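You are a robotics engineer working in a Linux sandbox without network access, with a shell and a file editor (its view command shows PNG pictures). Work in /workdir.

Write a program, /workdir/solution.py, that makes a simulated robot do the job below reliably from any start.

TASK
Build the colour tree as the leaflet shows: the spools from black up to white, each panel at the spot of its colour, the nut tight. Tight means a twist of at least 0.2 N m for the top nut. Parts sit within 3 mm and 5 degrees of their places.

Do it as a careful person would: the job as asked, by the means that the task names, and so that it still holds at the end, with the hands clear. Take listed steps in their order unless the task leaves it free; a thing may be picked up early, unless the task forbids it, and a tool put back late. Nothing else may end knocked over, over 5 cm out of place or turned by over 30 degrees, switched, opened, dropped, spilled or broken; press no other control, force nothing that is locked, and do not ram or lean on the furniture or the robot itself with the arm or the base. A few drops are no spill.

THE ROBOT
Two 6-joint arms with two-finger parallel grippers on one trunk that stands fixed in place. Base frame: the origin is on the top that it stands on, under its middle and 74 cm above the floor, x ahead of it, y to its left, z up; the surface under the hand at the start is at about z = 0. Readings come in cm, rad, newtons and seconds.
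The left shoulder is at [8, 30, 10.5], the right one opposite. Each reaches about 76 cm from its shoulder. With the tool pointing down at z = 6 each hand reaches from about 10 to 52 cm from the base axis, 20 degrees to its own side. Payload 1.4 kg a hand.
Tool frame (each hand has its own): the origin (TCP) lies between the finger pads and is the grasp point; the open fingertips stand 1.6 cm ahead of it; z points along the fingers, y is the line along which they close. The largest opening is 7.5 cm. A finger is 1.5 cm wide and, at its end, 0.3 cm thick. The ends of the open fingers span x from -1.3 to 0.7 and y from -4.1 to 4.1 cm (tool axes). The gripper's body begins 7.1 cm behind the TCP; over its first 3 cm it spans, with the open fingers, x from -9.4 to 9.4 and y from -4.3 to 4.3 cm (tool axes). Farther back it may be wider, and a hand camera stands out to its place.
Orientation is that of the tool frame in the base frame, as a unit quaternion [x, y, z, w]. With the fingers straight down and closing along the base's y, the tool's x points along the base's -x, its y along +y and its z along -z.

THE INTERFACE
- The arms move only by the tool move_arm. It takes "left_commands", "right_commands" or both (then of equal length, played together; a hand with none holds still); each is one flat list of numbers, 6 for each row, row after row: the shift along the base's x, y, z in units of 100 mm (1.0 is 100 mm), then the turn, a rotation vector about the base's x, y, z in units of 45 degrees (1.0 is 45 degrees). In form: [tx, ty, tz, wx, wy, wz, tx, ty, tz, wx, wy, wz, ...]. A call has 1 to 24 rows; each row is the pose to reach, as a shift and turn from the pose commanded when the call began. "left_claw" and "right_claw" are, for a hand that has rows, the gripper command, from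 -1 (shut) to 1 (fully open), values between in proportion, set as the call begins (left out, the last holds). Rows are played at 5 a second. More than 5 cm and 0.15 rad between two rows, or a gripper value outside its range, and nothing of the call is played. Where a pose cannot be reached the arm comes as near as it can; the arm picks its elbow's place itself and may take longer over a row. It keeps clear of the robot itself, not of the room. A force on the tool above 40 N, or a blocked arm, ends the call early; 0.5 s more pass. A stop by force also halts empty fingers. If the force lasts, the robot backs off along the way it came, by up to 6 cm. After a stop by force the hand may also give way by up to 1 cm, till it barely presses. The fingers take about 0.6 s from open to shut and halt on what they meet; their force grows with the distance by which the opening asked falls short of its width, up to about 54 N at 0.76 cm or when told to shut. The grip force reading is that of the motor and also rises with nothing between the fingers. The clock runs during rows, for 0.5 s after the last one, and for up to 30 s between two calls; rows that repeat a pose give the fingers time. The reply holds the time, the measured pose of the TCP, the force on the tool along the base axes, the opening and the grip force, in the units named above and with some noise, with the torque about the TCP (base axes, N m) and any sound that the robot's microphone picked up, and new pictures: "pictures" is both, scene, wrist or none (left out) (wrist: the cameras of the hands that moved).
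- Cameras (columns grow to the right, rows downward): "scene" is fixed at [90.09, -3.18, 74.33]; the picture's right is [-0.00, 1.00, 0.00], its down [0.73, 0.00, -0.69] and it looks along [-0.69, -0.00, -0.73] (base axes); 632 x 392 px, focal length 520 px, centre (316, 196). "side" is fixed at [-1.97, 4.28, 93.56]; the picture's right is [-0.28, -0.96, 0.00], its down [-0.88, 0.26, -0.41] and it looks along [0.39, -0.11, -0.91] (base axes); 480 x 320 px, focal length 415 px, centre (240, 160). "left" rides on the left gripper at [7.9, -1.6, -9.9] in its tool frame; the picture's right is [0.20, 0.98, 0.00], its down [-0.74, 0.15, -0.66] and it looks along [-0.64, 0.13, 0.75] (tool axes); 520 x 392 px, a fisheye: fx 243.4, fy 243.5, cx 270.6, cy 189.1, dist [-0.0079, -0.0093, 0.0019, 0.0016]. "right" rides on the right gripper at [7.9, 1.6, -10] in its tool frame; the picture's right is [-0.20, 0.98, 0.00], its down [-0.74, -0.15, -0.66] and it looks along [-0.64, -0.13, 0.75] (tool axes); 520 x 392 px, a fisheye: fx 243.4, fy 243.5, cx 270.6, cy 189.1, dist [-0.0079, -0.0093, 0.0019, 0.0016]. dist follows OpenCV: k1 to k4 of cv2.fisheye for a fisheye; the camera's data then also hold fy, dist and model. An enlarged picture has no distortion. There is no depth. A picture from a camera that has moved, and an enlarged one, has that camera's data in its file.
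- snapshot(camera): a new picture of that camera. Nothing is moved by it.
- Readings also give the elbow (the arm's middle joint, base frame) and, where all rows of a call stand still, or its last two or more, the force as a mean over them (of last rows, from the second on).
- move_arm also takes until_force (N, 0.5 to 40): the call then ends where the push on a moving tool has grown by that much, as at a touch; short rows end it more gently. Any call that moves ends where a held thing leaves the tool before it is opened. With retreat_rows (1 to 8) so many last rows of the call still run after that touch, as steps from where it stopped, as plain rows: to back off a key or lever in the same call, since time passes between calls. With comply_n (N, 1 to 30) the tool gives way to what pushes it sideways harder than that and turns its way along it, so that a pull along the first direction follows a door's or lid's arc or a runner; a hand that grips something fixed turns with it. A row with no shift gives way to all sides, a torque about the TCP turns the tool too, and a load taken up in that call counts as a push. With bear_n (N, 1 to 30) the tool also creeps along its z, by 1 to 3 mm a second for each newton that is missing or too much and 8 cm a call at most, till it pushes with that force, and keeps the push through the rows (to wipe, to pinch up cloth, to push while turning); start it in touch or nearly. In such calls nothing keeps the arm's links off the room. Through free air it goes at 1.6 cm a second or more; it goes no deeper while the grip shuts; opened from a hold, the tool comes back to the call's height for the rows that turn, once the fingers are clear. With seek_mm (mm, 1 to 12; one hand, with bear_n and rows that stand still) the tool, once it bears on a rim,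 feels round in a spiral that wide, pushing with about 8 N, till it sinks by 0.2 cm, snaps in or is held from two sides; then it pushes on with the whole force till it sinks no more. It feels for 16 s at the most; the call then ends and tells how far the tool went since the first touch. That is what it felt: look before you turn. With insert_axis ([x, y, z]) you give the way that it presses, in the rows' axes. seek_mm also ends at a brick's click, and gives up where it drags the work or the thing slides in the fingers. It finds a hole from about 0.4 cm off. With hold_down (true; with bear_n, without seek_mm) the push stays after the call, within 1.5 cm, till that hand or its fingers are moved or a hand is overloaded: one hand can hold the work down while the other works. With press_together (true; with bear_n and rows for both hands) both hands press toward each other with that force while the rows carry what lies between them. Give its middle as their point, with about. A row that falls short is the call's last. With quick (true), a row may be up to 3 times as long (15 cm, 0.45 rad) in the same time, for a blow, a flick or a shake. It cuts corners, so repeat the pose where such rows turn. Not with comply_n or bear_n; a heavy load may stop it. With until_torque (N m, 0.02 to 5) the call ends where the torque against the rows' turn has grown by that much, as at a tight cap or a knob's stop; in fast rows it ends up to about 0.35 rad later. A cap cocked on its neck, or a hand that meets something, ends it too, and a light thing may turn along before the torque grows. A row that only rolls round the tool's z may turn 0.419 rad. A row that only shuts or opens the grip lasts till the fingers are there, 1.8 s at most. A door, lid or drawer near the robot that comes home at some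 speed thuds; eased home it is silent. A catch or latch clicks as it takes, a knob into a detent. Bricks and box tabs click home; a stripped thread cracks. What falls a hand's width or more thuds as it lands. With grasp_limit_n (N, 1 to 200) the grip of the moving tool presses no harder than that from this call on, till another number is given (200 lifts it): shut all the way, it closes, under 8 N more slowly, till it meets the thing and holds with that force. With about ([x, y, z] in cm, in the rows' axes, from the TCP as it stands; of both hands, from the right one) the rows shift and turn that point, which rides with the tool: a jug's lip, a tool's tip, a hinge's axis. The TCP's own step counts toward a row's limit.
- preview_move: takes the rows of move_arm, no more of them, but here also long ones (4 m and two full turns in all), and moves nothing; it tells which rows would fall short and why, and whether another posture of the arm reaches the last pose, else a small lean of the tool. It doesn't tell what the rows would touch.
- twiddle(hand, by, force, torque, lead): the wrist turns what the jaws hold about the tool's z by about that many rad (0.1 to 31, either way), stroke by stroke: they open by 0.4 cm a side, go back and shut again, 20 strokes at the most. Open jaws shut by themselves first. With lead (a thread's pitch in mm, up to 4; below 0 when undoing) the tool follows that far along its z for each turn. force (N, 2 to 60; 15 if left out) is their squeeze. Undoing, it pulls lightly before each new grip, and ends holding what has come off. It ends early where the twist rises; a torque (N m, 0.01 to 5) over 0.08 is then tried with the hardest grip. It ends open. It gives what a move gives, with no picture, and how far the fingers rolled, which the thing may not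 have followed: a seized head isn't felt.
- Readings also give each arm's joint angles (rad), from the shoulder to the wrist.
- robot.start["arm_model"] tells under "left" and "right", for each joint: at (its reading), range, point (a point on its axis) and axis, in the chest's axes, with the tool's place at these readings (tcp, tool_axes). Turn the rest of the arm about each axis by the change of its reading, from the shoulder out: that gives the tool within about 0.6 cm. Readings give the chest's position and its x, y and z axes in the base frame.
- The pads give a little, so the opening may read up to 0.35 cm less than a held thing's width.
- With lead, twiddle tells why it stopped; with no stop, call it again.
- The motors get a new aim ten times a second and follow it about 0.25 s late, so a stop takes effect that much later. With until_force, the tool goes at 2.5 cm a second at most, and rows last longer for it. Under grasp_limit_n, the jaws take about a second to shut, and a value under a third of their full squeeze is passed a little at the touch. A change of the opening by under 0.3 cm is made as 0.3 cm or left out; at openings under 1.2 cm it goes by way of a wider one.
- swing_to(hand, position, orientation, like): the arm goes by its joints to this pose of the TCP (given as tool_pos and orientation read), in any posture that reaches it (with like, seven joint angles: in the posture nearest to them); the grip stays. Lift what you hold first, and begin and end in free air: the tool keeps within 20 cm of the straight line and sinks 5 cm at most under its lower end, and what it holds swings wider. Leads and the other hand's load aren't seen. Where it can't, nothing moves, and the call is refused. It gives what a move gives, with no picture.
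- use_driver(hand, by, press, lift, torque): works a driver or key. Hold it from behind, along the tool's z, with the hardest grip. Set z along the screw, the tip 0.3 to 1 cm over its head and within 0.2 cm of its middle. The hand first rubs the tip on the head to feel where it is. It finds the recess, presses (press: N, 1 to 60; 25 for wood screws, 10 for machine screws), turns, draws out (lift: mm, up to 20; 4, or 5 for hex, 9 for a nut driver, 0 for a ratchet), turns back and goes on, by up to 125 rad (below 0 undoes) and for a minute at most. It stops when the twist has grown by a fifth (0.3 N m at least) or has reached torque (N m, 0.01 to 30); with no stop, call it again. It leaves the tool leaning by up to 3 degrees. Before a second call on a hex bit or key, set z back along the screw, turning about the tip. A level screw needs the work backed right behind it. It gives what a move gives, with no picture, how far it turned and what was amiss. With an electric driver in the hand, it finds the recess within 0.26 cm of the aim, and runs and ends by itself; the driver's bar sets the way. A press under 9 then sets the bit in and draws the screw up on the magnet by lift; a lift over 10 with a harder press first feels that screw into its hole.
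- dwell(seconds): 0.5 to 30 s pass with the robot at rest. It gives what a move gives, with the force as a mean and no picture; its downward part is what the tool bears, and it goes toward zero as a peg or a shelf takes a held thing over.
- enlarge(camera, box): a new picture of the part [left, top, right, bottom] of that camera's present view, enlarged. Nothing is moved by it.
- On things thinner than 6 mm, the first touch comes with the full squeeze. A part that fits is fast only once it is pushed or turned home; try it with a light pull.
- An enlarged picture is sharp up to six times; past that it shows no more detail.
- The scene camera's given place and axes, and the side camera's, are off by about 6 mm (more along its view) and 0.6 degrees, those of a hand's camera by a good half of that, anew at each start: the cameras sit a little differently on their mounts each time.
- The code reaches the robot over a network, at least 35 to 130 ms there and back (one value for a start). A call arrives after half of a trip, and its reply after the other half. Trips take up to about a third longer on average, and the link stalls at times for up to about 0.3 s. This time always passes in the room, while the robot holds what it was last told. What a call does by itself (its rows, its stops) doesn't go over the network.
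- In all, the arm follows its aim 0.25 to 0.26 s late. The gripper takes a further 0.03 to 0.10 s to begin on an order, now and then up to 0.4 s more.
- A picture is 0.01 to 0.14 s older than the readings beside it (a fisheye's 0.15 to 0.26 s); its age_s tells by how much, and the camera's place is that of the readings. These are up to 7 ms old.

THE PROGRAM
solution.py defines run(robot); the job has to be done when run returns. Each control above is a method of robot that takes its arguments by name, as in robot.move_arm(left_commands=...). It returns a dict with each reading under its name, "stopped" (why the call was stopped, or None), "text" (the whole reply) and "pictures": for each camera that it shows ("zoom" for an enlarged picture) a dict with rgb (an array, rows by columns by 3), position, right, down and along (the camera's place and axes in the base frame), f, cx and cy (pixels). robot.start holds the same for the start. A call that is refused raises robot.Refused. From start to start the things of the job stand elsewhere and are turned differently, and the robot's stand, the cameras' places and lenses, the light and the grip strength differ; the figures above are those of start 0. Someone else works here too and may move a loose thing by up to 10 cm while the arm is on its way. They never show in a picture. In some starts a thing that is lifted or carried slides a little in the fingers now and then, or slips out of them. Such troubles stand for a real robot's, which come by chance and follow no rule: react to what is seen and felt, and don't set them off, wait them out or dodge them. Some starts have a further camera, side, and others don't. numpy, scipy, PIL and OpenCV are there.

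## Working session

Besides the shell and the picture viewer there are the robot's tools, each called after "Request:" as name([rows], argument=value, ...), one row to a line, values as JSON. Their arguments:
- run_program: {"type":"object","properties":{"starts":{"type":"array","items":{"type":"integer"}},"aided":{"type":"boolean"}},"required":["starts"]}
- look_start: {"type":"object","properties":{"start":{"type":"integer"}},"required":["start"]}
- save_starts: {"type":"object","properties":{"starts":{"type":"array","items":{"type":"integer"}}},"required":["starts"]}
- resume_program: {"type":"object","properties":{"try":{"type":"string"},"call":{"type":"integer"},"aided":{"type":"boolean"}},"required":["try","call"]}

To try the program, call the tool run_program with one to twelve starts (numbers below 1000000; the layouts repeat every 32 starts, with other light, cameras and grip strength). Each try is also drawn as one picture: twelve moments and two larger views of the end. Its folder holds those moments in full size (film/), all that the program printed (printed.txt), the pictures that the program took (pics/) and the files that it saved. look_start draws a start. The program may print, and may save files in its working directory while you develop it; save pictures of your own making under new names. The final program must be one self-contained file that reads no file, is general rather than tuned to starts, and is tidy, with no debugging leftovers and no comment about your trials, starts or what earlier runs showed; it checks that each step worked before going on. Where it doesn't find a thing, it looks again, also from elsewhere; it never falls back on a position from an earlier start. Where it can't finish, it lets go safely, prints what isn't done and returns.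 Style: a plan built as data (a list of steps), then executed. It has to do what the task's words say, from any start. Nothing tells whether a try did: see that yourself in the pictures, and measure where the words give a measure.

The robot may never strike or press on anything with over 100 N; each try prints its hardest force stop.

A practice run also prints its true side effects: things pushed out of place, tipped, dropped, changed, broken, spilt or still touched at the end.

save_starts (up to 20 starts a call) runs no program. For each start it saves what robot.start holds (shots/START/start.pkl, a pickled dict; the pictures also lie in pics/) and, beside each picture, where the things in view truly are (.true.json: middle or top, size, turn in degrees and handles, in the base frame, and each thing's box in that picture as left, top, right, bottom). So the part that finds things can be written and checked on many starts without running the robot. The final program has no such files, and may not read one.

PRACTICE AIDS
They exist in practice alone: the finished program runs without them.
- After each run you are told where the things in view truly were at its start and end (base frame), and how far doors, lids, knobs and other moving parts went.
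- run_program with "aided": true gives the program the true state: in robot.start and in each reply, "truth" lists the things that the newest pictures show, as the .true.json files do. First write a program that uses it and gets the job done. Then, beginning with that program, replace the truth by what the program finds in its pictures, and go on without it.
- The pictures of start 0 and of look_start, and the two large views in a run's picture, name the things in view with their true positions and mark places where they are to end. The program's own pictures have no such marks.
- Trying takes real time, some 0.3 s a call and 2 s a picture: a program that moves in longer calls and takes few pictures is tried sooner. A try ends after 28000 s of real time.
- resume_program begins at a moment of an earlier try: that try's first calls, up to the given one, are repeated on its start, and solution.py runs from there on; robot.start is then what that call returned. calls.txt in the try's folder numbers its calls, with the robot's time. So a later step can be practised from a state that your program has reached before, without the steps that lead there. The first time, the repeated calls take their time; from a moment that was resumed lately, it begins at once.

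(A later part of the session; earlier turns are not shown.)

```bash
cd /workdir; cat src/h_skills.py
```

```text
# ---------------------------------------------------------------- looking at a thing

def grip_doubt(arm):
    """A held part lies flat between the pads, but it may have slid or turned along them."""
    tool = arm.tool()
    return doubt(arm.held(), [0.4, 0.15, 0.4], np.radians([1, 4, 1]), tool[:3, 3], tool[:3, :3])


def look(cameras, name, T, own):
    """The fit of a part that is believed to be at T, give or take `own`, by the cameras that have it in sight."""
    points = corners(name, T)
    sightings = [(camera.pictures(points), camera.doubt(T)) for camera in cameras if camera.sight(points, name) > 0.4]
    return agree(sightings, model_of(name), T, own, cameras[0].scene.blockers(name))


def locate(arm, name, T, own):
    """The pose of a part as a hand near it has it. The hand sees a panel edge-on, so other cameras help."""
    if name in COLOURS:
        helped = look(arm.scene.fixed, name, T, own)
        T, own = helped.T, helped.cov
    found = fit(arm.pictures(corners(name, T)), model_of(name), T, arm.doubt(T) + own, arm.scene.blockers(name))
    if not found.good:
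        raise Trouble('it is not where it was')
    return found.T


def gripping(arm):
    return abs(arm.width() - arm.span) < 0.25


def check_width(arm):
    if not gripping(arm):
        raise Trouble('it is not between the fingers')


def check_grip(arm):
    """Makes sure that the part is still in the hand, and measures how it lies there."""
    check_width(arm)
    with contextlib.suppress(Trouble):
        arm.grip = inv(arm.tool()) @ locate(arm, arm.load, arm.held(), grip_doubt(arm))
    return arm.held()


def post_observer(arm, name, T, points, novelty=0.0):
    """Brings a hand's camera to where it sees these points of a part at T, and a panel from the side."""
    q, eyes = arm.vantages(points.mean(0), 20, 55, 0.35)
    solids = arm.scene.things(name) + arm.scene.other(arm).solids(name)
    way = at(inv(T), eyes)
    worth = np.abs(unit(way)[:, 1]).clip(0, 0.6) - 0.01 * norm(way, axis=1)
    worth += novelty * norm(eyes - arm.aimed().eye, axis=1).clip(0, 20)
    seen = np.array([1 - hidden(points, eye, solids).mean() for eye in eyes])
    if seen.any():
        arm.travel(q[np.argmax(seen + worth)], margin=3.5)


def review_grip(arm):
    """Measures with the other hand's help how a part lies in the hand, where it may have slid far."""
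    other, name, T = arm.scene.other(arm), arm.load, arm.held()
    post_observer(other, name, T, corners(name, T))
    found = look([other, *arm.scene.fixed], name, T, 10 * grip_doubt(arm) + arm.doubt(T))
    other.park()
    arm.grip = inv(arm.tool()) @ locate(arm, name, found.T, found.cov)


def measure(name, T, cov, focus, cameras):
    """Where a part near T is against the foot, by each of the cameras that sees the focus points."""
    scene, sightings = cameras[0].scene, []
    foot = scene.lying['foot']
    for camera in cameras:
        if camera is scene.holder(name) or camera.sight(focus, name) > 0.3:
            regions = [np.r_[corners(name, T), corners('foot', foot)], corners(name, T)]
            views = camera.pictures(*regions, *[focus] * (not np.array_equal(focus, regions[1])))
            anchor = views and camera.register(views)
            if anchor:
                sightings.append((views, carried(anchor.cov, foot, T) + doubt(T, 0.02, 0.1 * DEG)))
    found = agree(sightings, model_of(name), T, cov, scene.blockers(name))
    if not found.good:
        raise Trouble('the cameras do not see it where it should be')
    return found.T


def watch(arm, focus, helpers):
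    """Measures where the held part is."""
    check_width(arm)
    T = measure(arm.load, arm.held(), grip_doubt(arm) + arm.doubt(arm.held()), focus, [arm, *helpers])
    arm.grip = inv(arm.tool()) @ T
    return T


# ---------------------------------------------------------------- taking a part

def squeeze(arm, name, hold, force):
    arm.span = thickness(name, hold) - 0.1
    if abs(arm.jaws(0, grasp_limit_n=force) - arm.span) > 0.3:
        raise Trouble('the fingers did not get hold of it')


def close_on(arm, name, T, hold):
    arm.settle(approach(name, T, hold) @ pose(Z) if name in COLOURS else backed(T @ hold, 3), 0.3)
    arm.settle(T @ hold, 0.2, 1.3 * DEG)
    squeeze(arm, name, hold, 200 if name in COLOURS else 25)
    arm.load, arm.grip = name, inv(arm.tool()) @ T


def straightened(T):
    """A standing part's pose once the fingers have set it upright."""
    return pose(at(T, 0.8 * Z) - 0.8 * Z, rz(heading(T[:3, 0]))) if standing(T) else T


def slot_is_empty(arm, T):
    """Whether the slot of a stand lies open at T, as far as any camera can tell."""
    scene, model, told = arm.scene, model_of('empty slot'), []
    for camera in (arm, *scene.fixed):
        if len(Samples(camera.aimed(), model, T, scene.blockers()).uv) > 10:
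            views = camera.pictures(at(T, 1.6 * Z + 2.5 * BEVELS))
            own = doubt(T, [0.3, 0.3, 0.05], np.radians([0.1, 0.1, 2]))
            told.append(fit(views, model, T, camera.doubt(T) + own, scene.blockers()).support > 0.5)
            if told[-1]:
                break
    return any(told) or not told


def draw_out(arm, T):
    """Pulls a panel out of its stand, which is light and comes along if the tab is canted."""
    for cant in (0, 2, -2):
        tool = T @ pose(R=rx(cant * DEG)) @ inv(arm.grip)
        if cant:
            arm.settle(tool, 0.3)
        arm.glide(shifted(tool, 3.5 * Z), 0.4)
        if slot_is_empty(arm, T):
            return
        arm.glide(shifted(tool, 0.6 * Z), 0.4)
        if arm.strained():
            return arm.glide(shifted(tool, 3.5 * Z))
        arm.glide(tool)
    let_go(arm, T)
    raise Trouble('it sticks in its stand')


def grasp(arm, name, hold):
    scene, T = arm.scene, arm.scene.lying[name]
    own = resting_doubt(name, T, 0.6)
    arm.jaws(opening_for(name, hold))
    if name in COLOURS:
        post_observer(arm, name, T, corners(name, T))
        found = look([arm], name, T, resting_doubt(name, T, 1.2))
        if found.count > 80 and (not found.good or norm(gap(found.T, T)[3:]) > 2):
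            raise Trouble('it is not where it was')
        T, own = found.T, found.cov + doubt(T, 0.2, 0.3 * DEG)
    arm.go(approach(name, straightened(T), hold))
    scene.lying[name] = locate(arm, name, T, own)
    close_on(arm, name, straightened(scene.lying[name]), hold)
    scene.tried[name].clear()


def take(arm, name, hold):
    grasp(arm, name, hold)
    T = straightened(arm.scene.lying.pop(name))
    if name in COLOURS and standing(T):
        draw_out(arm, T)
    else:
        arm.glide(shifted(arm.tool(), 3.5 * Z), 0.6)
    check_grip(arm)


def hand_over(giver):
    name, taker = giver.load, giver.scene.other(giver)
    for _ in range(3):
        hold, place = choose_meeting(giver, taker)
        giver.go(place @ inv(giver.grip))
        if norm(gap(check_grip(giver), place)[3:]) < 1:
            break
    taker.jaws(PANEL_OPENING)
    taker.go(approach(name, giver.held(), hold))
    T = locate(taker, name, giver.held(), giver.doubt(giver.held()) + grip_doubt(giver))
    close_on(taker, name, T, hold)
    giver.load = None
    giver.jaws(opening_for(name, inv(giver.grip)))
    giver.glide(approach(name, giver.held(), inv(giver.grip)))
    giver.park()
    return taker


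# ---------------------------------------------------------------- putting a part in its place

STROKE, HOVER = 1.3, 0.35


def steer(arm, T, within, *sights):
    """Lowers the held part to T in the same short stroke again and again, and mends the aim
    by what is seen: the joints' friction and play then act alike each time."""
    arm.glide(shifted(T, STROKE * Z) @ inv(arm.grip), keep=0)
    aim = shifted(arm.aim, -0.75 * STROKE * Z)
    for count in range(8):
        arm.slide(aim, STROKE * np.array([0.6, 0.9, 0.9, 0.7, 0.5, 0.3, 0.15, 0.05, 0, 0]))
        miss = gap(T, watch(arm, *sights))
        askew = norm(miss[:3]) > (1.3 + 0.3 * count) * DEG
        if norm(miss[3:5]) < within * (1 + count / 6) and abs(miss[5]) < 0.2 and not askew:
            return
        aim = shifted(swung(aim, miss[:3] * askew, (aim @ arm.grip)[:3, 3]), miss[3:] * (0.8 if count > 1 else 1))
    raise Trouble('it does not come to rest over its place')


def enter(arm, T, push, depth, within, *sights):
    """Sets the held part just over the mouth T of its place, and pushes until it is in by `depth`.
    If it lands beside the mouth, the next push begins farther to the other side."""
    aim = shifted(T, HOVER * Z)
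    for _ in range(5):
        steer(arm, aim, within, *sights)
        arm.slide(arm.aim, np.linspace(0, -HOVER - push, 7)[1:])
        miss = gap(T, watch(arm, *sights))[3:]
        if miss[2] > depth:
            return
        arm.slide(arm.aim, [0.5, 1.0, 1.5])
        aim = shifted(aim, (0.7 * miss * (1, 1, 0)).clip(-0.08, 0.08))
    raise Trouble('it does not go in')


def let_go(arm, T, opening=None):
    arm.jaws(opening or opening_for(arm.load, inv(arm.grip)))
    arm.scene.lying[arm.load], arm.load = T, None
    arm.withdraw()


def inspect(scene, name, T, play):
    """Measures a part that has been let go on the tree, with a hand's camera brought near if need be."""
    points, side = corners(name, T), int(T[1, 3] < scene.lying['foot'][1, 3] + 0.01)
    scene.built.discard(name)
    for observer in (None, scene.arms[side], scene.arms[1 - side]):
        if observer:
            scene.other(observer).park()
            post_observer(observer, name, T, points, novelty=0.02)
        with contextlib.suppress(Trouble):
            if observer or max(arm.sight(points, name) for arm in scene.arms) > 0.5:
                scene.lying[name] = measure(name, T, play, points, scene.arms + scene.fixed)
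                return scene.lying[name]
    raise Trouble('it is not to be seen in its place')


def sits_well(scene, name):
    place = scene.place_of(name)
    play = doubt(place, [0.05, 0.05, 0.3], np.radians([2, 1, 0.6] if name in COLOURS else 0.3), axes=place[:3, :3])
    T = inspect(scene, name, place, play)
    well = norm((corners(name, T) - corners(name, place)).mean(0)) < 0.2 and norm(gap(T, place)[:3]) < 3 * DEG
    if well:
        scene.built.add(name)
    return well


def rod_axis(arm, name, hold):
    """The foot's frame, turned about the rod so that the hold suits the arm best."""
    return arm.scene.lying['foot'] @ YAWS[rod_merit(arm, name, hold).argmax()]


def set_on_tip(arm, axis, *entry):
    sights = at(axis, (ROD_TOP + 0.5) * Z + 1.2 * BEVELS), arm.scene.fixed
    arm.go(shifted(axis, (ROD_TOP + 1.8) * Z) @ inv(arm.grip))
    watch(arm, *sights)
    enter(arm, shifted(axis, ROD_TOP * Z), *entry, *sights)


def put_on_rod(arm):
    scene, name = arm.scene, arm.load
    axis = rod_axis(arm, name, inv(arm.grip))
    set_on_tip(arm, axis, 0.7, 0.35, 0.13)
    heights = np.arange(ROD_TOP - 0.8, SEAT[name] + 0.15, -0.2)
    tools = np.array([shifted(axis, z * Z) @ inv(arm.grip) for z in heights])
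    q = posture(arm.base(), tools)
    good = (arm.room(q) > 0) & (arm.clearance(q, scene.things() + [TABLE], opening_for(name)) > 0.3)
    last = np.argmin(np.r_[good, False]) - 1
    for k in range(last % 10, last + 1, 10):
        arm.glide(tools[k])
    let_go(arm, scene.place_of(name))


def press_home(arm):
    """Pushes the held panel to its slot's floor. As it is let go, the fingers once more come near, to right it."""
    slot = arm.scene.place_of(arm.load)
    arm.slide(arm.aim, np.linspace(0, slot[2, 3] - arm.held()[2, 3] - 0.15, 6)[1:])
    arm.jaws(PANEL_RELEASE)
    arm.jaws(THICK + 0.5)
    let_go(arm, slot, PANEL_RELEASE)


def put_in_slot(arm):
    scene, name = arm.scene, arm.load
    slot = scene.place_of(name)
    mouth = shifted(slot, (FOOT_H - SLOT_FLOOR) * Z)
    focus = at(mouth, list(itertools.product((-1.9, 0, 1.9), (-0.4, 0.4), (0.1, 1.5))))
    arm.go(slot_entry(slot) @ inv(arm.grip))
    post_observer(scene.other(arm), name, slot, focus)
    sights = focus, [scene.other(arm)] + scene.fixed
    watch(arm, *sights)
    enter(arm, mouth, 0.55, 0.27, 0.05, *sights)
    press_home(arm)


def true_up(scene, colour):
    """Takes hold of a panel again while it leans in its slot or stands too high."""
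    slot, (holds, worth) = scene.place_of(colour), panel_holds(colour)
    for _ in range(4):
        if sits_well(scene, colour):
            return
        merits = [pick_merit(arm, colour, slot, holds) + slot_merit(arm, colour, holds) + worth for arm in scene.arms]
        arm, hold = best_pick(scene, colour, slot, holds, merits)
        grasp(arm, colour, hold)
        press_home(arm)
    raise Trouble('it does not sit in its place')


def free_places(scene, name):
    """Upright poses on the open table, where either hand has room to come by."""
    points = np.array(list(itertools.product(range(16, 46, 3), range(-44, 45, 4), [0])), float)
    room = clearance(points[:, None] + Z, RADIUS.get(name, 7), scene.things() + scene.fixtures, 6)
    return pose(points[room > min(4.5, room.max() - 1)])


def set_down(arm, places):
    """Lowers the held part to the table at the best of these resting poses, and lets it go."""
    name, hold = arm.load, inv(arm.grip)
    places = places.reshape(-1, 4, 4)
    merits = pick_merit(arm, name, places, hold)
    if not np.isfinite(merits).any():
        raise Trouble('there is no free place for it')
    T = places[merits.argmax()]
    arm.scene.other(arm).park()
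    arm.go(shifted(T, 3 * Z) @ hold)
    arm.settle(shifted(T, 0.1 * Z) @ hold, 0.2)
    let_go(arm, T)


def stand_up(scene, name):
    """Turns a toppled part a quarter toward upright: takes it with the hand leaning one way,
    and sets it down with the hand leaning the other way."""
    T, hands = scene.lying[name], np.array([leaning(tilt, 1) for tilt in LEANS])

    def outcomes(holds):
        """The part's axes for each lean of the hand, the right angle to which it then tips, and what that is worth."""
        axes = hands[:, :3, :3] @ holds[..., None, :3, :3].swapaxes(-1, -2)
        tilt = np.arccos((axes[..., 2, 2] if name == 'nut' else np.abs(axes[..., 2, 2])).clip(-1, 1)) / (90 * DEG)
        return axes, np.rint(tilt) * 90 * DEG, -2 * np.rint(tilt) - 5 * np.abs(tilt - np.rint(tilt))

    holds = toppled_holds(name, T)
    merits = [pick_merit(arm, name, T, holds) + outcomes(holds)[2].max(-1) for arm in scene.arms]
    arm, hold = best_pick(scene, name, T, holds, merits)
    take(arm, name, hold)
    axes, tilts, worth = outcomes(inv(arm.grip))
    places = (free_places(scene, name)[:, None] @ YAWS).reshape(-1, 4, 4)
    ease = np.minimum(*(pick_merit(arm, name, places, hands[k]) for k in (0, -1)))
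    places = places[np.argsort(-ease)[:30]] @ np.array([grounded(name, R) for R in axes])[:, None]
    best = (worth + pick_merit(arm, name, places, inv(arm.grip)).max(1)).argmax()
    set_down(arm, places[best])
    T = scene.lying[name]
    rest = grounded(name, rz(heading(T[:3, 2])) @ ry(tilts[best]))
    scene.lying[name] = shifted(rest, at(T, middle_of(name)) * (1, 1, 0))


# ---------------------------------------------------------------- the nut

PITCH, NUT_GRIP, TWIST = 0.125, 35, 0.3


def swing(arm, axis, z, hold, end, **options):
    """Takes the hand round the rod to one end of a stroke, in step with a nut at the height z."""
    now = heading((inv(axis) @ arm.tool() @ inv(hold))[:3, 0])
    angles = np.linspace(now, end, int(abs(end - now) / 0.11) + 2)[1:]
    arm.play(posture(arm.base(), np.array([axis @ pose(z * Z, rz(a)) @ hold for a in angles])), **options)


def start_on_thread(arm):
    """Sets the held nut on the rod's tip and gives it its first stroke."""
    axis = rod_axis(arm, 'nut', inv(arm.grip))
    set_on_tip(arm, axis @ pose(R=rz(SWING)), 0.45, 0.035, 0.07)
    z = arm.held()[2, 3]
    arm.scene.lying['nut'], arm.load = shifted(axis, z * Z), None
    swing(arm, axis, z - 0.15, inv(arm.grip), -SWING)
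    arm.jaws(opening_for('nut'))
    arm.withdraw()


def nut_height(arm, z):
    """The height of the nut on its thread, which is thought to be z."""
    scene = arm.scene
    T = shifted(scene.lying['foot'], z * Z)
    scene.built.discard('nut')
    scene.lying['nut'] = measure('nut', T, doubt(T, [0.03, 0.03, 0.3], 0.3 * DEG), corners('nut', T), [arm, *scene.fixed])
    return scene.lying['nut'][2, 3] - scene.lying['foot'][2, 3]


def screw_down(arm, hold):
    """Turns the nut stroke by stroke, until it is down and the twist has stopped two strokes running."""
    axis, opening = rod_axis(arm, 'nut', hold), opening_for('nut')
    first = axis @ pose(R=rz(SWING)) @ hold
    arm.jaws(opening)
    arm.go(shifted(backed(first, 3), (ROD_TOP + 1) * Z))
    z, stops = nut_height(arm, np.clip(arm.scene.lying['nut'][2, 3], SEAT['nut'], ROD_TOP)), 0
    arm.settle(shifted(first, z * Z), 0.2)
    for stroke in range(45):
        squeeze(arm, 'nut', hold, NUT_GRIP)
        try:
            swing(arm, axis, z - 0.1, hold, -SWING, until_torque=TWIST)
            stops, z = 0, z - PITCH * SWING / np.pi
        except Stopped:
            stops += 1
        arm.jaws(opening)
        if stops or stroke % 4 == 3:
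            z = nut_height(arm, z)
        if stops > 1:
            if z > SEAT['nut'] + 0.1:
                raise Trouble('it jams before it is down')
            arm.scene.built.add('nut')
            return arm.withdraw()
        swing(arm, axis, z, hold, SWING)
    raise Trouble('it does not get tight')
```

```bash
cd /workdir; cat src/f_arm.py
```

```text
# ---------------------------------------------------------------- cameras and arms

class Trouble(Exception):
    """Something did not go as meant; the step may be tried again."""


class Stopped(Trouble):
    """A move ended early."""


class Scene:
    """Where the things are believed to be, and the robot's latest readings."""

    def __init__(self, robot):
        self.robot, self.readings = robot, robot.start
        self.lying = {}
        self.stands = {}
        self.built = set()
        self.fallen = set()
        self.tried = collections.defaultdict(list)
        self.fixtures = FIXTURES + UNKNOWN + [leaflet_zone(60, -60)]
        self.dice = np.random.default_rng(0)
        self.arms = [Arm(self, side) for side in BASES]
        self.fixed = [Camera(self, name) for name in ('side', 'scene') if name in robot.start['pictures']]

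    def other(self, arm):
        return self.arms[arm is self.arms[0]]

    def holder(self, name):
        return next((arm for arm in self.arms if arm.load == name), None)

    def things(self, without=None):
        """The solids of all that is on the table; without the foot is also without what is on it."""
        left_out = {without} | (self.built if without == 'foot' else set())
        solids = [s for name, T in self.lying.items() if name not in left_out for s in moved(SHAPE[name], T)]
        return solids + [s for T in self.stands.values() for s in moved(STAND, T)]

    def place_of(self, name):
        foot = self.lying['foot']
        return slot_pose(foot, name) if name in COLOURS else shifted(foot, SEAT[name] * Z)

    def placed(self, name):
        """Whether a part was left at its place on the tree, though it may not sit well there."""
        return name in self.lying and norm(gap(self.lying[name], self.place_of(name))[3:5]) < 1.3

    def set_foot(self, T):
        for name in self.built:
            self.lying[name] = T @ inv(self.lying['foot']) @ self.lying[name]
        self.lying['foot'] = T

    def fence(self, *more):
        """Keeps the arms to the part of the table on which the work lies."""
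        middle, ys = self.lying['foot'][1, 3], [T[1, 3] for T in self.lying.values()]
        left, right = max(62, max(ys) + 17), min(-62, min(ys) - 17)
        self.fixtures = [*FIXTURES, leaflet_zone(middle + 33, middle - 33), *more,
                         box((-20, left, 0), (90, 120, 28)), box((-20, -120, 0), (90, right, 28))]

    def tree(self):
        return tree_model({name: inv(self.lying['foot']) @ self.lying[name] for name in self.built})

    def blockers(self, without=None):
        """All that may hide something from a camera."""
        return self.things(without) + [s for arm in self.arms for s in arm.solids(without)]


class Camera:
    """A fixed camera. The errors of its given place are learned from sightings of the foot."""
    USUAL = np.zeros(6)
    SPREAD = np.r_[[0.8 * DEG] * 3, [1.3] * 3]
    WOBBLE = 0.02, 0.02 * DEG

    def __init__(self, scene, name):
        self.scene, self.name = scene, name
        self.lens = View(scene.robot.start['pictures'][name])
        self.errors = self.USUAL
        self.cov = np.diag(self.SPREAD ** 2)

    def given(self):
        return self.lens.given

    def place(self, errors):
        return nudged(self.given(), errors)

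    def aimed(self):
        """The camera's geometry as it stands now, without a new picture."""
        self.lens.T = self.place(self.errors)
        return self.lens

    def slopes(self, T):
        """How each error would seem to nudge a thing at T."""
        now = self.place(self.errors)
        steps = 1e-4 * np.eye(len(self.errors))
        return np.array([gap(now @ inv(self.place(self.errors + e)) @ T, T) for e in steps]).T / 1e-4

    def doubt(self, T):
        slopes = self.slopes(T)
        return slopes @ self.cov @ slopes.T + doubt(T, *self.WOBBLE, pivot=self.aimed().eye)

    def sight(self, points, name):
        """The share of these points on a part that the camera sees."""
        lens = self.aimed()
        in_view = lens.holds(lens.pixel(points)) & ((points - lens.eye) @ lens.T[:3, 2] > 1)
        return np.mean(in_view & ~hidden(points, lens.eye, self.scene.blockers(name)))

    def picture(self, frame=None):
        """The whole view, or an enlarged part (left, top, right, bottom) of it."""
        if frame is None:
            picture = self.scene.robot.snapshot(camera=self.name)['pictures'][self.name]
        else:
            picture = self.scene.robot.enlarge(camera=self.name, box=[int(v) for v in frame])['pictures']['zoom']
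        return View(picture, self.place(self.errors) @ inv(self.given()))

    def close_up(self, points, border=6):
        """An enlarged picture of the points, or None if they are out of view."""
        lens = self.aimed()
        uv = lens.pixel(points[(points - lens.eye) @ lens.T[:3, 2] > 1])
        if not lens.holds(uv).any():
            return None
        half = np.maximum(np.ptp(uv, axis=0) / 2 + border, lens.size / 14)
        middle = (uv.min(0) + uv.max(0)) / 2
        return self.picture(np.r_[(middle - half).clip(0, lens.size), (middle + half).clip(0, lens.size)])

    def pictures(self, *regions):
        """An enlarged picture of each set of points that is in view."""
        return [view for view in (self.close_up(points, 12) for points in regions) if view]

    def register(self, views):
        """Finds the foot in the views, learns from it, and sets the views true to it."""
        foot = self.scene.lying['foot']
        prior = self.doubt(foot)
        found = fit(views, self.scene.tree(), foot, prior, self.scene.blockers('foot'))
        if found.support < 0.36 or found.count < 60:
            return None
        step, self.cov = learned(self.cov, self.slopes(foot), prior, found, gap(found.T, foot))
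        self.errors = self.errors + step
        self.cov += np.diag((0.02 * self.SPREAD) ** 2)
        for view in views:
            view.T = foot @ inv(found.T) @ view.T
        return found


class Arm(Camera):
    """An arm with its hand camera. Its errors: joint offsets, sag, its base and the camera's mount."""
    USUAL = np.r_[np.radians([0, 0.35, 0, 0, 0, 0,  0, -0.45, -0.15, -0.65, -1.1, -1.5,  0, -1.1, 0]), 0, 0, -0.2, [0] * 6]
    SPREAD = np.r_[np.radians([0.5, 0.5, 0.4, 2.8, 1.6, 2.8,  0.1, 0.15, 0.15, 0.3, 0.3, 0.3,  0.35, 0.4, 1.2]), 2, 1.6, 0.2,
                   [0.3 * DEG] * 3, [0.3] * 3]
    WOBBLE = 0.08, 0.15 * DEG

    def __init__(self, scene, side):
        super().__init__(scene, side)
        self.nominal = pose(BASES[side])
        self.aim = self.reading()
        self.mount = inv(self.aim) @ self.lens.given
        self.camera_y = round(self.mount[1, 3], 1)
        self.load, self.grip, self.span = None, None, None

    # ----- where the arm is

    def reading(self):
        readings = self.scene.readings
        return pose(readings[self.name + '_tool_pos'], Rotation.from_quat(readings[self.name + '_orientation']).as_matrix())

    def width(self):
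        return self.scene.readings[self.name + '_gripper_width']

    def strained(self):
        """Whether the hand bears on something."""
        force = self.scene.readings[self.name + '_contact_force']
        return norm(force) > 11 or norm(gap(self.aim, self.reading())[3:]) > 1.8

    def bias(self, q, errors):
        """By how much the joints lie from their readings: an offset, and a sag under the hand's weight."""
        frames = chain(self.nominal, q)
        hand = frames[-1][..., :3, :] @ [-3, 0, -10, 1]
        levers = np.stack([np.cross(F[..., :3, axis], hand - F[..., :3, 3])[..., 2] for F, axis in zip(frames, AXES)], -1)
        return errors[:6] + errors[6:12] * levers / (0.7 * LEVERS)

    def given(self):
        return self.reading() @ self.mount

    def place(self, errors):
        q = posture(self.nominal, self.reading())
        tool = chain(nudged(self.nominal, errors[12:18]), q + self.bias(q, errors))[-1]
        return tool @ nudged(self.mount, errors[18:])

    def base(self):
        return nudged(self.nominal, self.errors[12:18])

    def joints(self, T=None):
        """The true posture now, or that to which a commanded pose leads."""
        q = posture(self.nominal, self.reading() if T is None else T)
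        return q + self.bias(q, self.errors)

    def tool(self):
        return chain(self.base(), self.joints())[-1]

    def held(self):
        return self.tool() @ self.grip

    def solids(self, without=None, q=None):
        frames = chain(self.base(), self.joints() if q is None else q)
        opening = self.width() + (0.7 if without == self.load and without in RADIUS else 0)
        solids = moved(hand_solids(round(opening, 1), self.camera_y), frames[-1])
        solids += [solid.moved(frames[k]) for k, solid in LINK_SOLIDS] + [CAMERA_BOX.moved(frames[-1] @ self.mount)]
        return solids + (moved(SHAPE[self.load], self.held()) if self.load not in (None, without) else [])

    def pictures(self, *regions):
        return [self.picture()] + super().pictures(*regions)

    # ----- where it can go

    def limits(self):
        low, high = LOW + self.errors[:6].clip(0) + 0.03, HIGH + self.errors[:6].clip(None, 0) - 0.03
        return np.maximum(low, [-2, -0.75, 0.55, -2, -2, -3]), np.minimum(high, [2, 2, 2.8, 2, 2, 3])

    def room(self, q):
        """How far a posture, or each of a stack, lies from the nearest joint limit."""
        low, high = self.limits()
        return np.minimum(q - low, high - q).min(-1)

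    def clearance(self, q, solids, opening=None, cargo=None):
        """The gap to the solids in each posture; cargo is a name with its poses in the tool frame."""
        frames = chain(self.base(), q)
        opening = round(self.width() if opening is None else opening, 1)
        groups = [(frames[k], balls) for k, balls in LINK_BALLS] + [(frames[-1], hand_balls(opening, self.camera_y))]
        if cargo:
            groups.append((frames[-1] @ cargo[1], load_balls(cargo[0])))
        points = np.concatenate([at(T, balls[:, :3]) for T, balls in groups], -2)
        return clearance(points, np.concatenate([balls[:, 3] for _, balls in groups]), solids)

    def surroundings(self):
        return self.scene.things() + self.scene.other(self).solids() + self.scene.fixtures + [TABLE]

    def keep_out(self):
        return moved(KEEP_OUT, self.base() @ inv(self.nominal))

    def allowed(self, near, T):
        """Whether the controller would let the arm travel to the pose `near`, and on to T with room to spare."""
        with contextlib.suppress(Trouble, self.scene.robot.Refused):
            route = self.route(posture(self.base(), near))
            ends = posture(self.base(), shifted(T, 0.5 * np.array([X, Y, -X, -Y])))
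            aims = self.aims(np.r_[route[::-(len(route) // 20 + 1)][::-1], ends])
            return 'short' not in self.scene.robot.preview_move(**self.rows(aims))['text']

    # ----- moving

    def aims(self, postures):
        return chain(self.nominal, postures - self.bias(postures, self.errors))[-1]

    def rows(self, aims):
        steps = np.array([gap(T, self.aim) for T in aims])
        for before, w in zip(steps[:, :3], steps[1:, :3]):
            w -= 2 * np.pi * unit(w) * (norm(w - before) > 4)
        return {self.name + '_commands': np.c_[steps[:, 3:] / 10, steps[:, :3] / (45 * DEG)].ravel().tolist()}

    def send(self, aims, **options):
        """Plays commanded poses, with further ones between those that lie too far apart."""
        aims = [T for A, B in zip([self.aim, *aims], aims) for T in between(A, B, 4.5, 0.14)]
        for first in range(0, len(aims), 24):
            part = aims[first:first + 24]
            reply = self.scene.readings = self.scene.robot.move_arm(**self.rows(part), **options)
            self.aim = self.reading()
            if reply['stopped']:
                raise Stopped(f"the {self.name} arm was {reply['stopped']}")
            if 'out of reach' in reply['text']:
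                raise Trouble(f'the {self.name} arm fell short')
            self.aim = part[-1]

    def play(self, postures, rest=1, **options):
        self.send(self.aims(np.concatenate([postures] + [postures[-1:]] * rest)), **options)

    def slide(self, aim, heights):
        self.send([shifted(aim, z * Z) for z in heights])

    def jaws(self, opening, **options):
        self.send([self.aim] * 2, **{self.name + '_claw': 2 * min(opening / FULL_OPENING, 1) - 1}, **options)
        return self.width()

    def glide(self, T, step=1.0, keep=1.0, **options):
        """Moves the tool straight to T. The command keeps this share of its present lead over the arm."""
        lead = self.joints(self.aim) - self.joints()
        q = posture(self.base(), between(self.tool(), T, step, min(0.11, step / 12)))
        if self.room(q[-1]) < -0.03:
            raise Trouble(f'the {self.name} arm cannot reach')
        self.play(q + lead * np.linspace(1, keep, len(q) + 1)[1:, None], **options)

    def settle(self, T, within, angle=1.0 * DEG):
        """Corrects until the tool is at T, or until it meets something just short of it."""
        for _ in range(5):
            now = self.tool()
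            miss, askew = gap(T, now)[3:], norm(gap(T, now)[:3]) > angle
            if norm(miss) < within and not askew:
                return
            self.glide(T if askew else shifted(now, miss))
            if self.strained():
                self.glide(self.tool(), keep=0.4)
                if norm(gap(T, self.tool())[3:]) > 0.8:
                    raise Trouble(f'something is in the way of the {self.name} hand')
                return

    def route(self, goal, margin=2.5):
        """Postures that lead to a goal clear of everything, and lie closer together where it is narrow."""
        if self.room(goal) < -0.03:
            raise Trouble(f'the {self.name} arm cannot reach')
        start, solids, barred = self.joints(), self.surroundings(), self.keep_out()
        cargo = self.load and (self.load, self.grip)
        ends = self.clearance(np.array([start, goal]), solids, cargo=cargo)
        least = min(1, self.clearance(np.array([start, goal]), barred).min() - 0.3)
        for wide in (margin, margin / 2, 0.6):
            def free(q):
                away = norm((q[:, None] - [start, goal]) * LEVERS, axis=-1)
                need = np.minimum(wide, (ends - 0.2 + 0.06 * (wide - 0.5) * away).min(-1))
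                return (self.clearance(q, solids, cargo=cargo) > need) & (self.clearance(q, barred) > least)
            path = plan_path(start, goal, free, *self.limits())
            if path:
                break
        else:
            raise Trouble(f'the {self.name} arm has no free path')
        rows = []
        for a, b in zip(path, path[1:]):
            fine = np.linspace(a, b, 60)
            tools = chain(self.base(), fine)[-1]
            steps = np.array([gap(B, A) for A, B in zip(tools, tools[1:])])
            size = np.maximum(norm(steps[:, 3:], axis=1), 30 * norm(steps[:, :3], axis=1))
            pace = (self.clearance(fine[1:], solids, cargo=cargo) + 0.3).clip(1.0, 3.6)
            clock = np.r_[0, np.cumsum(np.maximum(size / pace, np.abs(b - a).max() / 59 / 0.12))]
            ticks = np.linspace(0, clock[-1], int(clock[-1]) + 2)[1:]
            rows += [a + (b - a) * share for share in np.interp(ticks, clock, np.linspace(0, 1, 60))] + [b]
        return np.array(rows)

    def travel(self, goal, **options):
        self.play(self.route(goal, **options))

    def go(self, T):
        self.travel(posture(self.base(), T))

    def withdraw(self):
        """Draws the open hand away from what is near it, in a few straight legs: backward if it can."""
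        scene, T = self.scene, self.tool()
        solids = scene.things() + scene.other(self).solids() + [TABLE]
        least = min(self.clearance(self.joints()[None], self.surroundings())[0] - 0.2, 0.8)
        steps = np.arange(0, 11, 0.7)
        for _ in range(4):
            back = -T[:3, 2]
            ways = unit(np.array([back, Z + 2 * back, Z + back, 2 * Z + back, Z, *BEVELS @ T[:3, :3].T]))
            pitched = np.array([[T @ pose(R=ry(rate * s * DEG)) for s in steps] for rate in (0, -2.5, 2.5)])
            tools = pose(ways[:, None] * steps[:, None]) @ pitched[:, None]
            q = posture(self.base(), tools)
            free = self.clearance(q, solids)
            clear = np.minimum(free, self.clearance(q, scene.fixtures)) > least
            open_way = np.cumprod((self.room(q) > -0.03) & clear, axis=-1) > 0
            cost = 0.015 * steps + 0.03 * np.arange(len(ways)).clip(0, 8)[:, None] + np.array([0, 0.2, 0.2])[:, None, None]
            worth = free.clip(None, 2.6) + 0.05 * (tools[..., :3, 3] - T[:3, 3]) @ (back + Z) * (free < 2) - cost
            best = np.unravel_index(np.where(open_way, worth, -9).argmax(), worth.shape)
            T = tools[best]
            if best[-1]:
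                self.glide(T, 0.8)
            if free[best] > 2 or not best[-1]:
                return

    def park(self):
        """Draws the hand back and up, out of the other hand's way."""
        q = np.array([0.5 * np.sign(self.nominal[1, 3]), -0.6, 1.5, 1.2, 0, 0])
        if np.abs(self.joints() - q).max() > 0.15:
            self.travel(q)

    def rise(self):
        """Lifts the hand straight up from its start, leaning it outward as far as that needs."""
        T, outward, path = self.tool(), -rz(self.joints()[0]) @ Y, []
        for up in np.arange(1, 15, 1.5):
            q = posture(self.base(), np.array([shifted(swung(T, a * DEG * outward, T[:3, 3]), up * Z) for a in range(60)]))
            path.append(q[np.argmax(self.room(q) > 0)])
        self.play(np.array(path), rest=0)

    def vantages(self, point, near, far, steep):
        """Free postures in which the hand's camera looks down at the point, and the camera's places."""
        rng, n = self.scene.dice, 30000
        R = Rotation.random(n, rng).as_matrix()
        sight = np.einsum('nij,nj->ni', R, unit(rng.uniform((-0.55, -0.5, 1), (0.55, -0.15, 1), (n, 3))))
        down = sight[:, 2] < -steep
        eyes = point - sight[down] * rng.uniform(near, far, (down.sum(), 1))
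        q = posture(self.base(), pose(eyes, R[down]) @ inv(self.mount))
        good = np.flatnonzero(self.room(q) > 0.1)
        if len(good):
            good = good[self.clearance(q[good], self.surroundings(), cargo=self.load and (self.load, self.grip)) > 3.5]
        return q[good], eyes[good]
```

```bash
cd /workdir; cat src/g_grasp.py src/i_survey.py
```

```text
# ---------------------------------------------------------------- choosing how to hold a part
# A hold is the tool's pose in the part's frame. A way is a few tool poses that must all be free.

YAW_STEP = 12 * DEG
YAWS = pose(R=np.array([rz(k * YAW_STEP) for k in range(30)]))
# The nut is turned in strokes that swing the leaning hand so far to each side.
SWING = 4 * YAW_STEP
TIP_ABOVE = dict(dict.fromkeys(SPOOLS, 0.5), disc=0.0, nut=0.55)
# The leans (degrees) that a hand can take close to the table.
LEANS = (-35, -28, -20, -10, 0, 15, 30, 40, 46)
PANEL_OPENING, PANEL_RELEASE = 3.0, 1.8
HAND_OVER_COST = 0.8


def by_edges(name, holds):
    return name in COLOURS and np.abs(holds[..., 0, 1]).max() > 0.7


def thickness(name, hold):
    """How wide a part is between the fingers."""
    if name in RADIUS:
        return 2 * RADIUS[name]
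    return 2 * hold[0, 3] + TAB_W if by_edges(name, hold) else THICK


def opening_for(name, holds=np.eye(4)):
    if name in RADIUS:
        return min(FULL_OPENING, 2 * RADIUS[name] + 2.2)
    return FULL_OPENING if by_edges(name, holds) else PANEL_OPENING


def leaning(tilt, z):
    """The tool leaning by so many degrees from straight down, with its fingertips' lowest corner at the height z."""
    R = ry(np.pi - tilt * DEG)
    return pose(z * Z - R @ (np.interp(tilt, (-12, 10), (-0.7, 0.6)), 0, FINGERTIP), R)


def round_holds(name):
    """Holds with the fingertips just over the table, leaning more or less."""
    return np.array([leaning(tilt, TIP_ABOVE[name]) for tilt in (10, 18, 25, 31, 37, 42, 0, -12, -24, -35)])


def toppled_holds(name, T):
    """Holds across the axis of a turned part that lies at T on its side or on its head."""
    on_head = T[2, 2] < -0.5
    below = pose((*at(T, middle_of(name))[:2], corners(name, T)[:, 2].min()), rz(heading(T[:3, 2])))
    hands = np.array([leaning(tilt, 0.2 if on_head else 0.55) for tilt in LEANS])
    return (inv(T) @ below @ YAWS[::1 if on_head else len(YAWS) // 2] @ hands[:, None]).reshape(-1, 4, 4)


def backed(tools, distance):
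    """Where the tool stands before it moves in to a hold, and after it has let go."""
    return tools @ pose(-distance * Z)


@functools.lru_cache
def panel_holds(colour):
    """Holds with both pads well on the panel's faces, and what each is worth for pushing it home."""
    upper = itertools.product((-60, -45, -30, -15, 0, 8, 15, 22, 30, 37, 45, 60, 75),
                              np.arange(-1, 4, 0.8), (13, 12.3, 11.4, 10.4, 9.3, 8.2, 7.1))
    lower = itertools.product((-135, -90, 90, 135, 180), (-0.5, 1.5), (1.5, 3, 5, 8))
    holds = np.array([pose((x, 0, z), ry(np.pi - a * DEG) @ rz(roll))
                      for a, x, z in (*upper, *lower) for roll in (0, np.pi)])
    pads = at(holds, [(0, 0, 1.3), (-1.1, 0, 0.2), (0.5, 0, 0.2), (0, 0, -0.3)])
    on_face = (clearance(pads[:, :, None], 0, SHAPE[colour]) < 0.01).all(-1)
    body = hand_solids(PANEL_OPENING, 0)[4:] + [box((6, -3, -13), (11, 3, -8))]
    balls = load_balls(colour)
    free = clearance(at(np.linalg.inv(holds), balls[:, :3]), balls[:, 3], body) > 1.3
    holds = holds[on_face & free]
    depth = (clearance(at(holds, [(-0.5, 0, -1.3), (-0.5, 0, -2.2)])[:, :, None], 0, SHAPE[colour]) < 0.01).sum(-1)
    return holds, 0.08 * depth - 0.1 * (np.abs(holds[:, 0, 3]) - 0.5).clip(0)


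@functools.lru_cache
def edge_holds(colour):
    """Holds across a panel's narrower rows, for when its faces are out of reach, and what each is worth."""
    holds, worth = [], []
    for (low, high), side, roll in itertools.product(panel_boxes(colour), (-90, 90), (-90, 90)):
        width = high[0] - low[0]
        balls = hand_balls(width + 0.8, 0)
        for z in np.arange(low[2] + 0.6, high[2] - 0.5, 0.6) if width < FULL_OPENING - 1 else ():
            face = pose((low[0] + width / 2, 0, z), rx(side * DEG) @ rz(roll * DEG))
            flush = [(leaning(tilt, -0.35), -abs(tilt) / 80) for tilt in (-15, 0, 10, 20, 30)]
            deep = [(pose(R=ry(np.pi - tilt * DEG)) @ pose((0.2, 0, -0.8)), 0.3) for tilt in range(-75, 76, 15)]
            for hold, value in flush + deep:
                if clearance(at(face @ hold, balls[:, :3]), balls[:, 3], SHAPE[colour]) > 0.2:
                    holds.append(face @ hold)
                    worth.append(value - 0.04 * abs(z - 6))
    return np.array(holds), np.array(worth)


def beside(colour, hold, holds):
    """For each of the holds on a panel's faces, whether a second hand has room there while one hand is at `hold`."""
    balls = hand_balls(PANEL_OPENING, 0)
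    hand = hand_solids(opening_for(colour, hold), 0) + [box((6, -3, -13), (10.5, 3, -8.3))]
    return clearance(at(inv(hold) @ holds, balls[:, :3]), balls[:, 3], hand, 1.3) > 1.1


@functools.lru_cache
def hold_pairs(colour):
    holds = panel_holds(colour)[0]
    return np.array([beside(colour, hold, holds) for hold in holds])


def merit(arm, ways, solids, opening):
    """For each way, how comfortably the arm follows it: up to 1.5, or -inf if it cannot."""
    q = posture(arm.base(), np.stack(np.broadcast_arrays(*ways), -3))
    room = arm.room(q).min(-1) / 0.12
    free, off = np.zeros(room.shape), np.zeros(room.shape)
    if (room > 0).any():
        free[room > 0] = arm.clearance(q[room > 0], solids, opening).min(-1)
        off[room > 0] = arm.clearance(q[room > 0], arm.keep_out(), opening).min(-1)
    least = np.minimum(room, free)
    worth = least.clip(0, 1) + 0.06 * room.clip(0, 4) + 0.1 * free.clip(0, 2.5) - 0.08 * (3 - off).clip(0)
    return np.where(least > 0.05, worth, -np.inf)


def best_pick(scene, name, T, holds, merits):
    """The arm and hold of the highest merit that the controller allows, rather not like one tried at that place."""
    merits, tools = np.reshape(merits, (2, -1)), T @ holds
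    for _ in range(40):
        worth = merits.copy()
        for side, tool in scene.tried[name]:
            apart = norm(tools[:, :3] - tool[:3], axis=1) @ (1, 1, 1, 0.1)
            worth[side] -= 0.7 * np.exp(-(apart / 0.7) ** 2)
        side, k = np.unravel_index(worth.argmax(), worth.shape)
        if np.isinf(worth[side, k]):
            break
        scene.tried[name].append((side, tools[k]))
        scene.arms[1 - side].park()
        if scene.arms[side].allowed(approach(name, T, holds[k]), tools[k]):
            return scene.arms[side], holds[k]
        merits[side, k] = -np.inf
    raise Trouble('no hand can reach it')


def obstacles(arm, name):
    return arm.scene.things(name) + arm.scene.fixtures


def approach(name, T, holds):
    """From where the hand looks at a part at T before it moves in: its fingers are clear of the part there."""
    if name not in COLOURS:
        return shifted(backed(T @ holds, 3), 3 * Z)
    distances = np.arange(5, 12.0)
    tips = at(holds[..., None, :, :] @ pose(-distances[:, None] * Z), [(0, 0, FINGERTIP), (-2, 0, 0), (-4, 0, -2), (-6, 0, -4)])
    return T @ holds @ pose(-distances[(clearance(tips, 0, SHAPE[name]) > 1.8).argmax(-1)][..., None] * Z)


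def pick_merit(arm, name, T, holds):
    """The merit of taking a part at T by each of the holds. Only the fingertips may touch the table."""
    tools, opening = T @ holds, opening_for(name, holds)
    merits = merit(arm, [approach(name, T, holds), tools, shifted(tools, 3 * Z)], obstacles(arm, name), opening)
    balls = hand_balls(opening, arm.camera_y)
    heights = at(tools, balls[:, :3])[..., 2] - balls[:, 3]
    return np.where((heights > np.interp(balls[:, 2], (-6, 1), (0.7, -0.45))).all(-1), merits, -np.inf)


def slot_entry(slot):
    """Where a panel begins its way into the slot: above it and a little away from the trunk."""
    return slot @ pose((1.5, 0, FOOT_H - SLOT_FLOOR + 1.3))


def slot_merit(arm, colour, holds):
    slot = arm.scene.place_of(colour)
    ways = [slot_entry(slot) @ holds, shifted(slot @ holds, 2.9 * Z), slot @ holds, backed(slot @ holds, 3.5)]
    return merit(arm, ways, obstacles(arm, colour) + [TABLE], PANEL_RELEASE)


def rod_merit(arm, name, holds):
    """For each hold, and each turn of the part about the rod."""
    tools = arm.scene.lying['foot'] @ YAWS @ holds[..., None, :, :]
    ways = [shifted(tools, z * Z) for z in (ROD_TOP + 1.8, max(SEAT[name], 12.2))]
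    solids = [s for s in obstacles(arm, name) if norm(s.centre[:2] - arm.scene.lying['foot'][:2, 3]) > 0.5]
    merits = merit(arm, ways, solids, opening_for(name))
    return minimum_filter1d(merits, 2 * round(SWING / YAW_STEP) + 1, mode='wrap') if name == 'nut' else merits


def panel_values(scene, colour, hand_overs):
    """For each arm and hold, how good the best way into the slot is, with so many hand-overs at most."""
    holds, worth = panel_holds(colour)
    values = np.array([slot_merit(arm, colour, holds) + worth for arm in scene.arms])
    for _ in range(hand_overs):
        passed = np.where(hold_pairs(colour), values[::-1, None], -np.inf).max(-1)
        values = np.maximum(values, np.minimum(passed, 1.5) + 0.5 * worth - HAND_OVER_COST)
    return values


def choose_panel_pick(scene, colour):
    """The arm and hold for a panel: by its faces if they can be reached, else by its edges."""
    T, holds = scene.lying[colour], panel_holds(colour)[0]
    with contextlib.suppress(Trouble):
        picks = np.array([pick_merit(arm, colour, T, holds) for arm in scene.arms])
        for hand_overs in (0, 3):
            total = picks + panel_values(scene, colour, hand_overs)
            if total.max() > 3 - HAND_OVER_COST:
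                break
        return best_pick(scene, colour, T, holds, total)
    holds, worth = edge_holds(colour)
    return best_pick(scene, colour, T, holds, [pick_merit(arm, colour, T, holds) + worth for arm in scene.arms])


def choose_meeting(giver, taker):
    """The taker's hold on the giver's panel, and the panel's pose in free air for the hand-over."""
    scene, colour, given = giver.scene, giver.load, inv(giver.grip)
    holds = panel_holds(colour)[0]
    values = np.where(beside(colour, given, holds), panel_values(scene, colour, 2)[scene.arms.index(taker)], -np.inf)
    rng, n = np.random.default_rng(2), 5000
    places = pose(rng.uniform((20, -14, 24), (38, 14, 38), (n, 3)), Rotation.random(n, rng).as_matrix()) @ pose(-7 * Z)
    solids = scene.things() + scene.fixtures
    gives = merit(giver, [places @ given, approach(colour, places, given)], solids, opening_for(colour, given))
    places, gives = places[gives > 1.2], gives[gives > 1.2]
    for _ in range(min(200, np.isfinite(values).sum())):
        k = values.argmax()
        takes = merit(taker, [places @ holds[k], approach(colour, places, holds[k])], solids, PANEL_OPENING)
        total = gives + takes - 0.01 * places[:, 2, 3]
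        for j in np.argsort(-total)[:min(8, (takes > 1.1).sum())]:
            other = giver.solids(colour, posture(giver.base(), places[j] @ given))
            way = np.array([places[j] @ holds[k], approach(colour, places[j], holds[k])])
            if taker.clearance(posture(taker.base(), way), other, PANEL_OPENING).min() > 0.6:
                return holds[k], places[j]
        values -= 0.4 * (norm(holds[:, :3, :3] - holds[k, :3, :3], axis=(1, 2)) < 0.01)
        values[k] = -np.inf
    raise Trouble('there is no way to hand it over')


def round_values(scene, name, T):
    """For each arm and hold of a turned part at T: the merit of the pick, and that of the whole way to the rod."""
    holds = round_holds(name)
    picks = np.array([pick_merit(arm, name, T, YAWS @ holds[:, None]) for arm in scene.arms])
    return picks, picks + [rod_merit(arm, name, holds).max(-1, keepdims=True) for arm in scene.arms]


def choose_round_pick(scene, name):
    """The arm and hold for a turned part. A pick that does not lead to the rod costs a second one."""
    picks, totals = round_values(scene, name, scene.lying[name])
    second = max(rod_merit(arm, name, round_holds(name)).max() for arm in scene.arms) - HAND_OVER_COST
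    holds = (YAWS @ round_holds(name)[:, None]).reshape(-1, 4, 4)
    return best_pick(scene, name, scene.lying[name], holds, np.maximum(totals, picks + second))


# ---------------------------------------------------------------- surveying the table

def record(camera, view):
    return Survey(view, [solid for arm in camera.scene.arms for solid in arm.solids()])


def scan(arm):
    """Takes the hand's camera along an arc above the table, and pauses for each view."""
    for a in (-1, -0.35, 0.35, 1):
        q = posture(arm.base(), arm.base() @ pose(R=rz(a)) @ pose((24, 0, 13), ry(np.pi - 28 * DEG)))
        if arm.room(q) > 0 and arm.clearance(q[None], arm.surroundings())[0] > 2:
            arm.travel(q)
            yield arm
    arm.park()


def tour(arm, point, stops):
    """Takes the hand's camera to very different postures from which it sees the point, and pauses in each."""
    q, _ = arm.vantages(point, 24, 52, 0.55)
    seen = [arm.joints()]
    for stop in range(min(stops, len(q))):
        novelty = norm(q[:, None] - np.array(seen), axis=-1).min(1)
        seen.append(q[novelty.argmax() if stop else novelty.argmin()])
        arm.travel(seen[-1], margin=3.5)
        yield arm
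    arm.park()


def find_foot(scene):
    """Looks for the foot with one camera after another: first where it was, if that is known."""
    known = [scene.lying['foot']] if 'foot' in scene.lying else []
    for camera in itertools.chain(scene.fixed, *map(scan, scene.arms)):
        for guess in known + [T for _, T in sweep([record(camera, camera.picture())], foot_template(), 60, 2)]:
            views = camera.pictures(corners('foot', guess))
            if views:
                own = doubt(guess, [1.5, 1.5, 0], [0, 0, 4 * DEG])
                T, _, found = refine(views, scene.tree(), guess, own, camera.doubt(guess), scene.blockers('foot'))
                if found.support > (0.4 if known else 0.5) and found.count > 120:
                    if not known or norm(gap(T, known[0]) * [8, 8, 8, 1, 1, 1]) > 0.4:
                        scene.set_foot(T)
                    return
    raise Trouble('the foot is not to be seen')


def photograph(scene):
    """Pictures of the whole table. On the way each camera learns its errors from the foot."""
    foot, surveys = scene.lying['foot'], []
    for camera in itertools.chain(scene.fixed, *(tour(arm, at(foot, 4 * Z), 4) for arm in scene.arms)):
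        views = camera.pictures(corners('foot', foot))
        if views and camera.register(views) and camera in scene.arms:
            surveys.append(record(camera, views[0]))
    for camera in scene.fixed:
        tiles = [box((x, y, 0), (x + 28, y + 32, 4)).corners for x in (1, 27) for y in foot[1, 3] + np.arange(-58, 30, 28)]
        surveys += [record(camera, view) for view in [camera.picture(), *camera.pictures(*tiles)]]
    for arm in itertools.chain(*map(scan, scene.arms)):
        surveys += [record(arm, arm.picture()), record(arm, arm.picture((140, 0, 400, 200)))]
    return surveys


def find_parts(scene, surveys, names):
    for name in names:
        scene.lying.pop(name, None)
    for colour in (name for name in names if name in COLOURS):
        T = find_panel(surveys, colour, scene.things(), scene.fallen)
        if T is not None:
            scene.lying[colour] = T
    for colour in (name for name in names if name in COLOURS and name in scene.lying and not scene.placed(name)):
        scene.lying[colour] = examine(surveys, colour, scene.lying[colour], scene.things(colour)).T
        if standing(scene.lying[colour]):
            scene.stands[colour] = scene.lying[colour]
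    scene.lying.update(find_rounds(surveys, [name for name in names if name in RADIUS], scene.things(), scene.fallen))


def survey(scene):
    """Finds the foot and all parts that are still to be built in, looking again from elsewhere for any missing."""
    for arm in scene.arms:
        arm.park()
    find_foot(scene)
    for arm in scene.arms:
        arm.park()
    scene.fence(*UNKNOWN)
    names = [name for name in (*COLOURS, *RADIUS) if name not in scene.built and not scene.holder(name)]
    left_on_tree = {name: scene.lying[name] for name in names if scene.placed(name)}
    surveys = photograph(scene)
    find_parts(scene, surveys, names)
    for x in (18, 38):
        if set(names) <= set(scene.lying):
            break
        scene.fallen |= set(names) - set(scene.lying)
        for y in scene.lying['foot'][1, 3] + np.array([-36, -12, 12, 36]):
            for arm in tour(scene.arms[int(y < 0)], np.array([x, y, 2]), 2):
                surveys += [record(arm, view) for view in arm.pictures(np.array([x, y, 2]) + 13 * BEVELS)]
        find_parts(scene, surveys, names)
    scene.lying = left_on_tree | scene.lying
    scene.fence()
```

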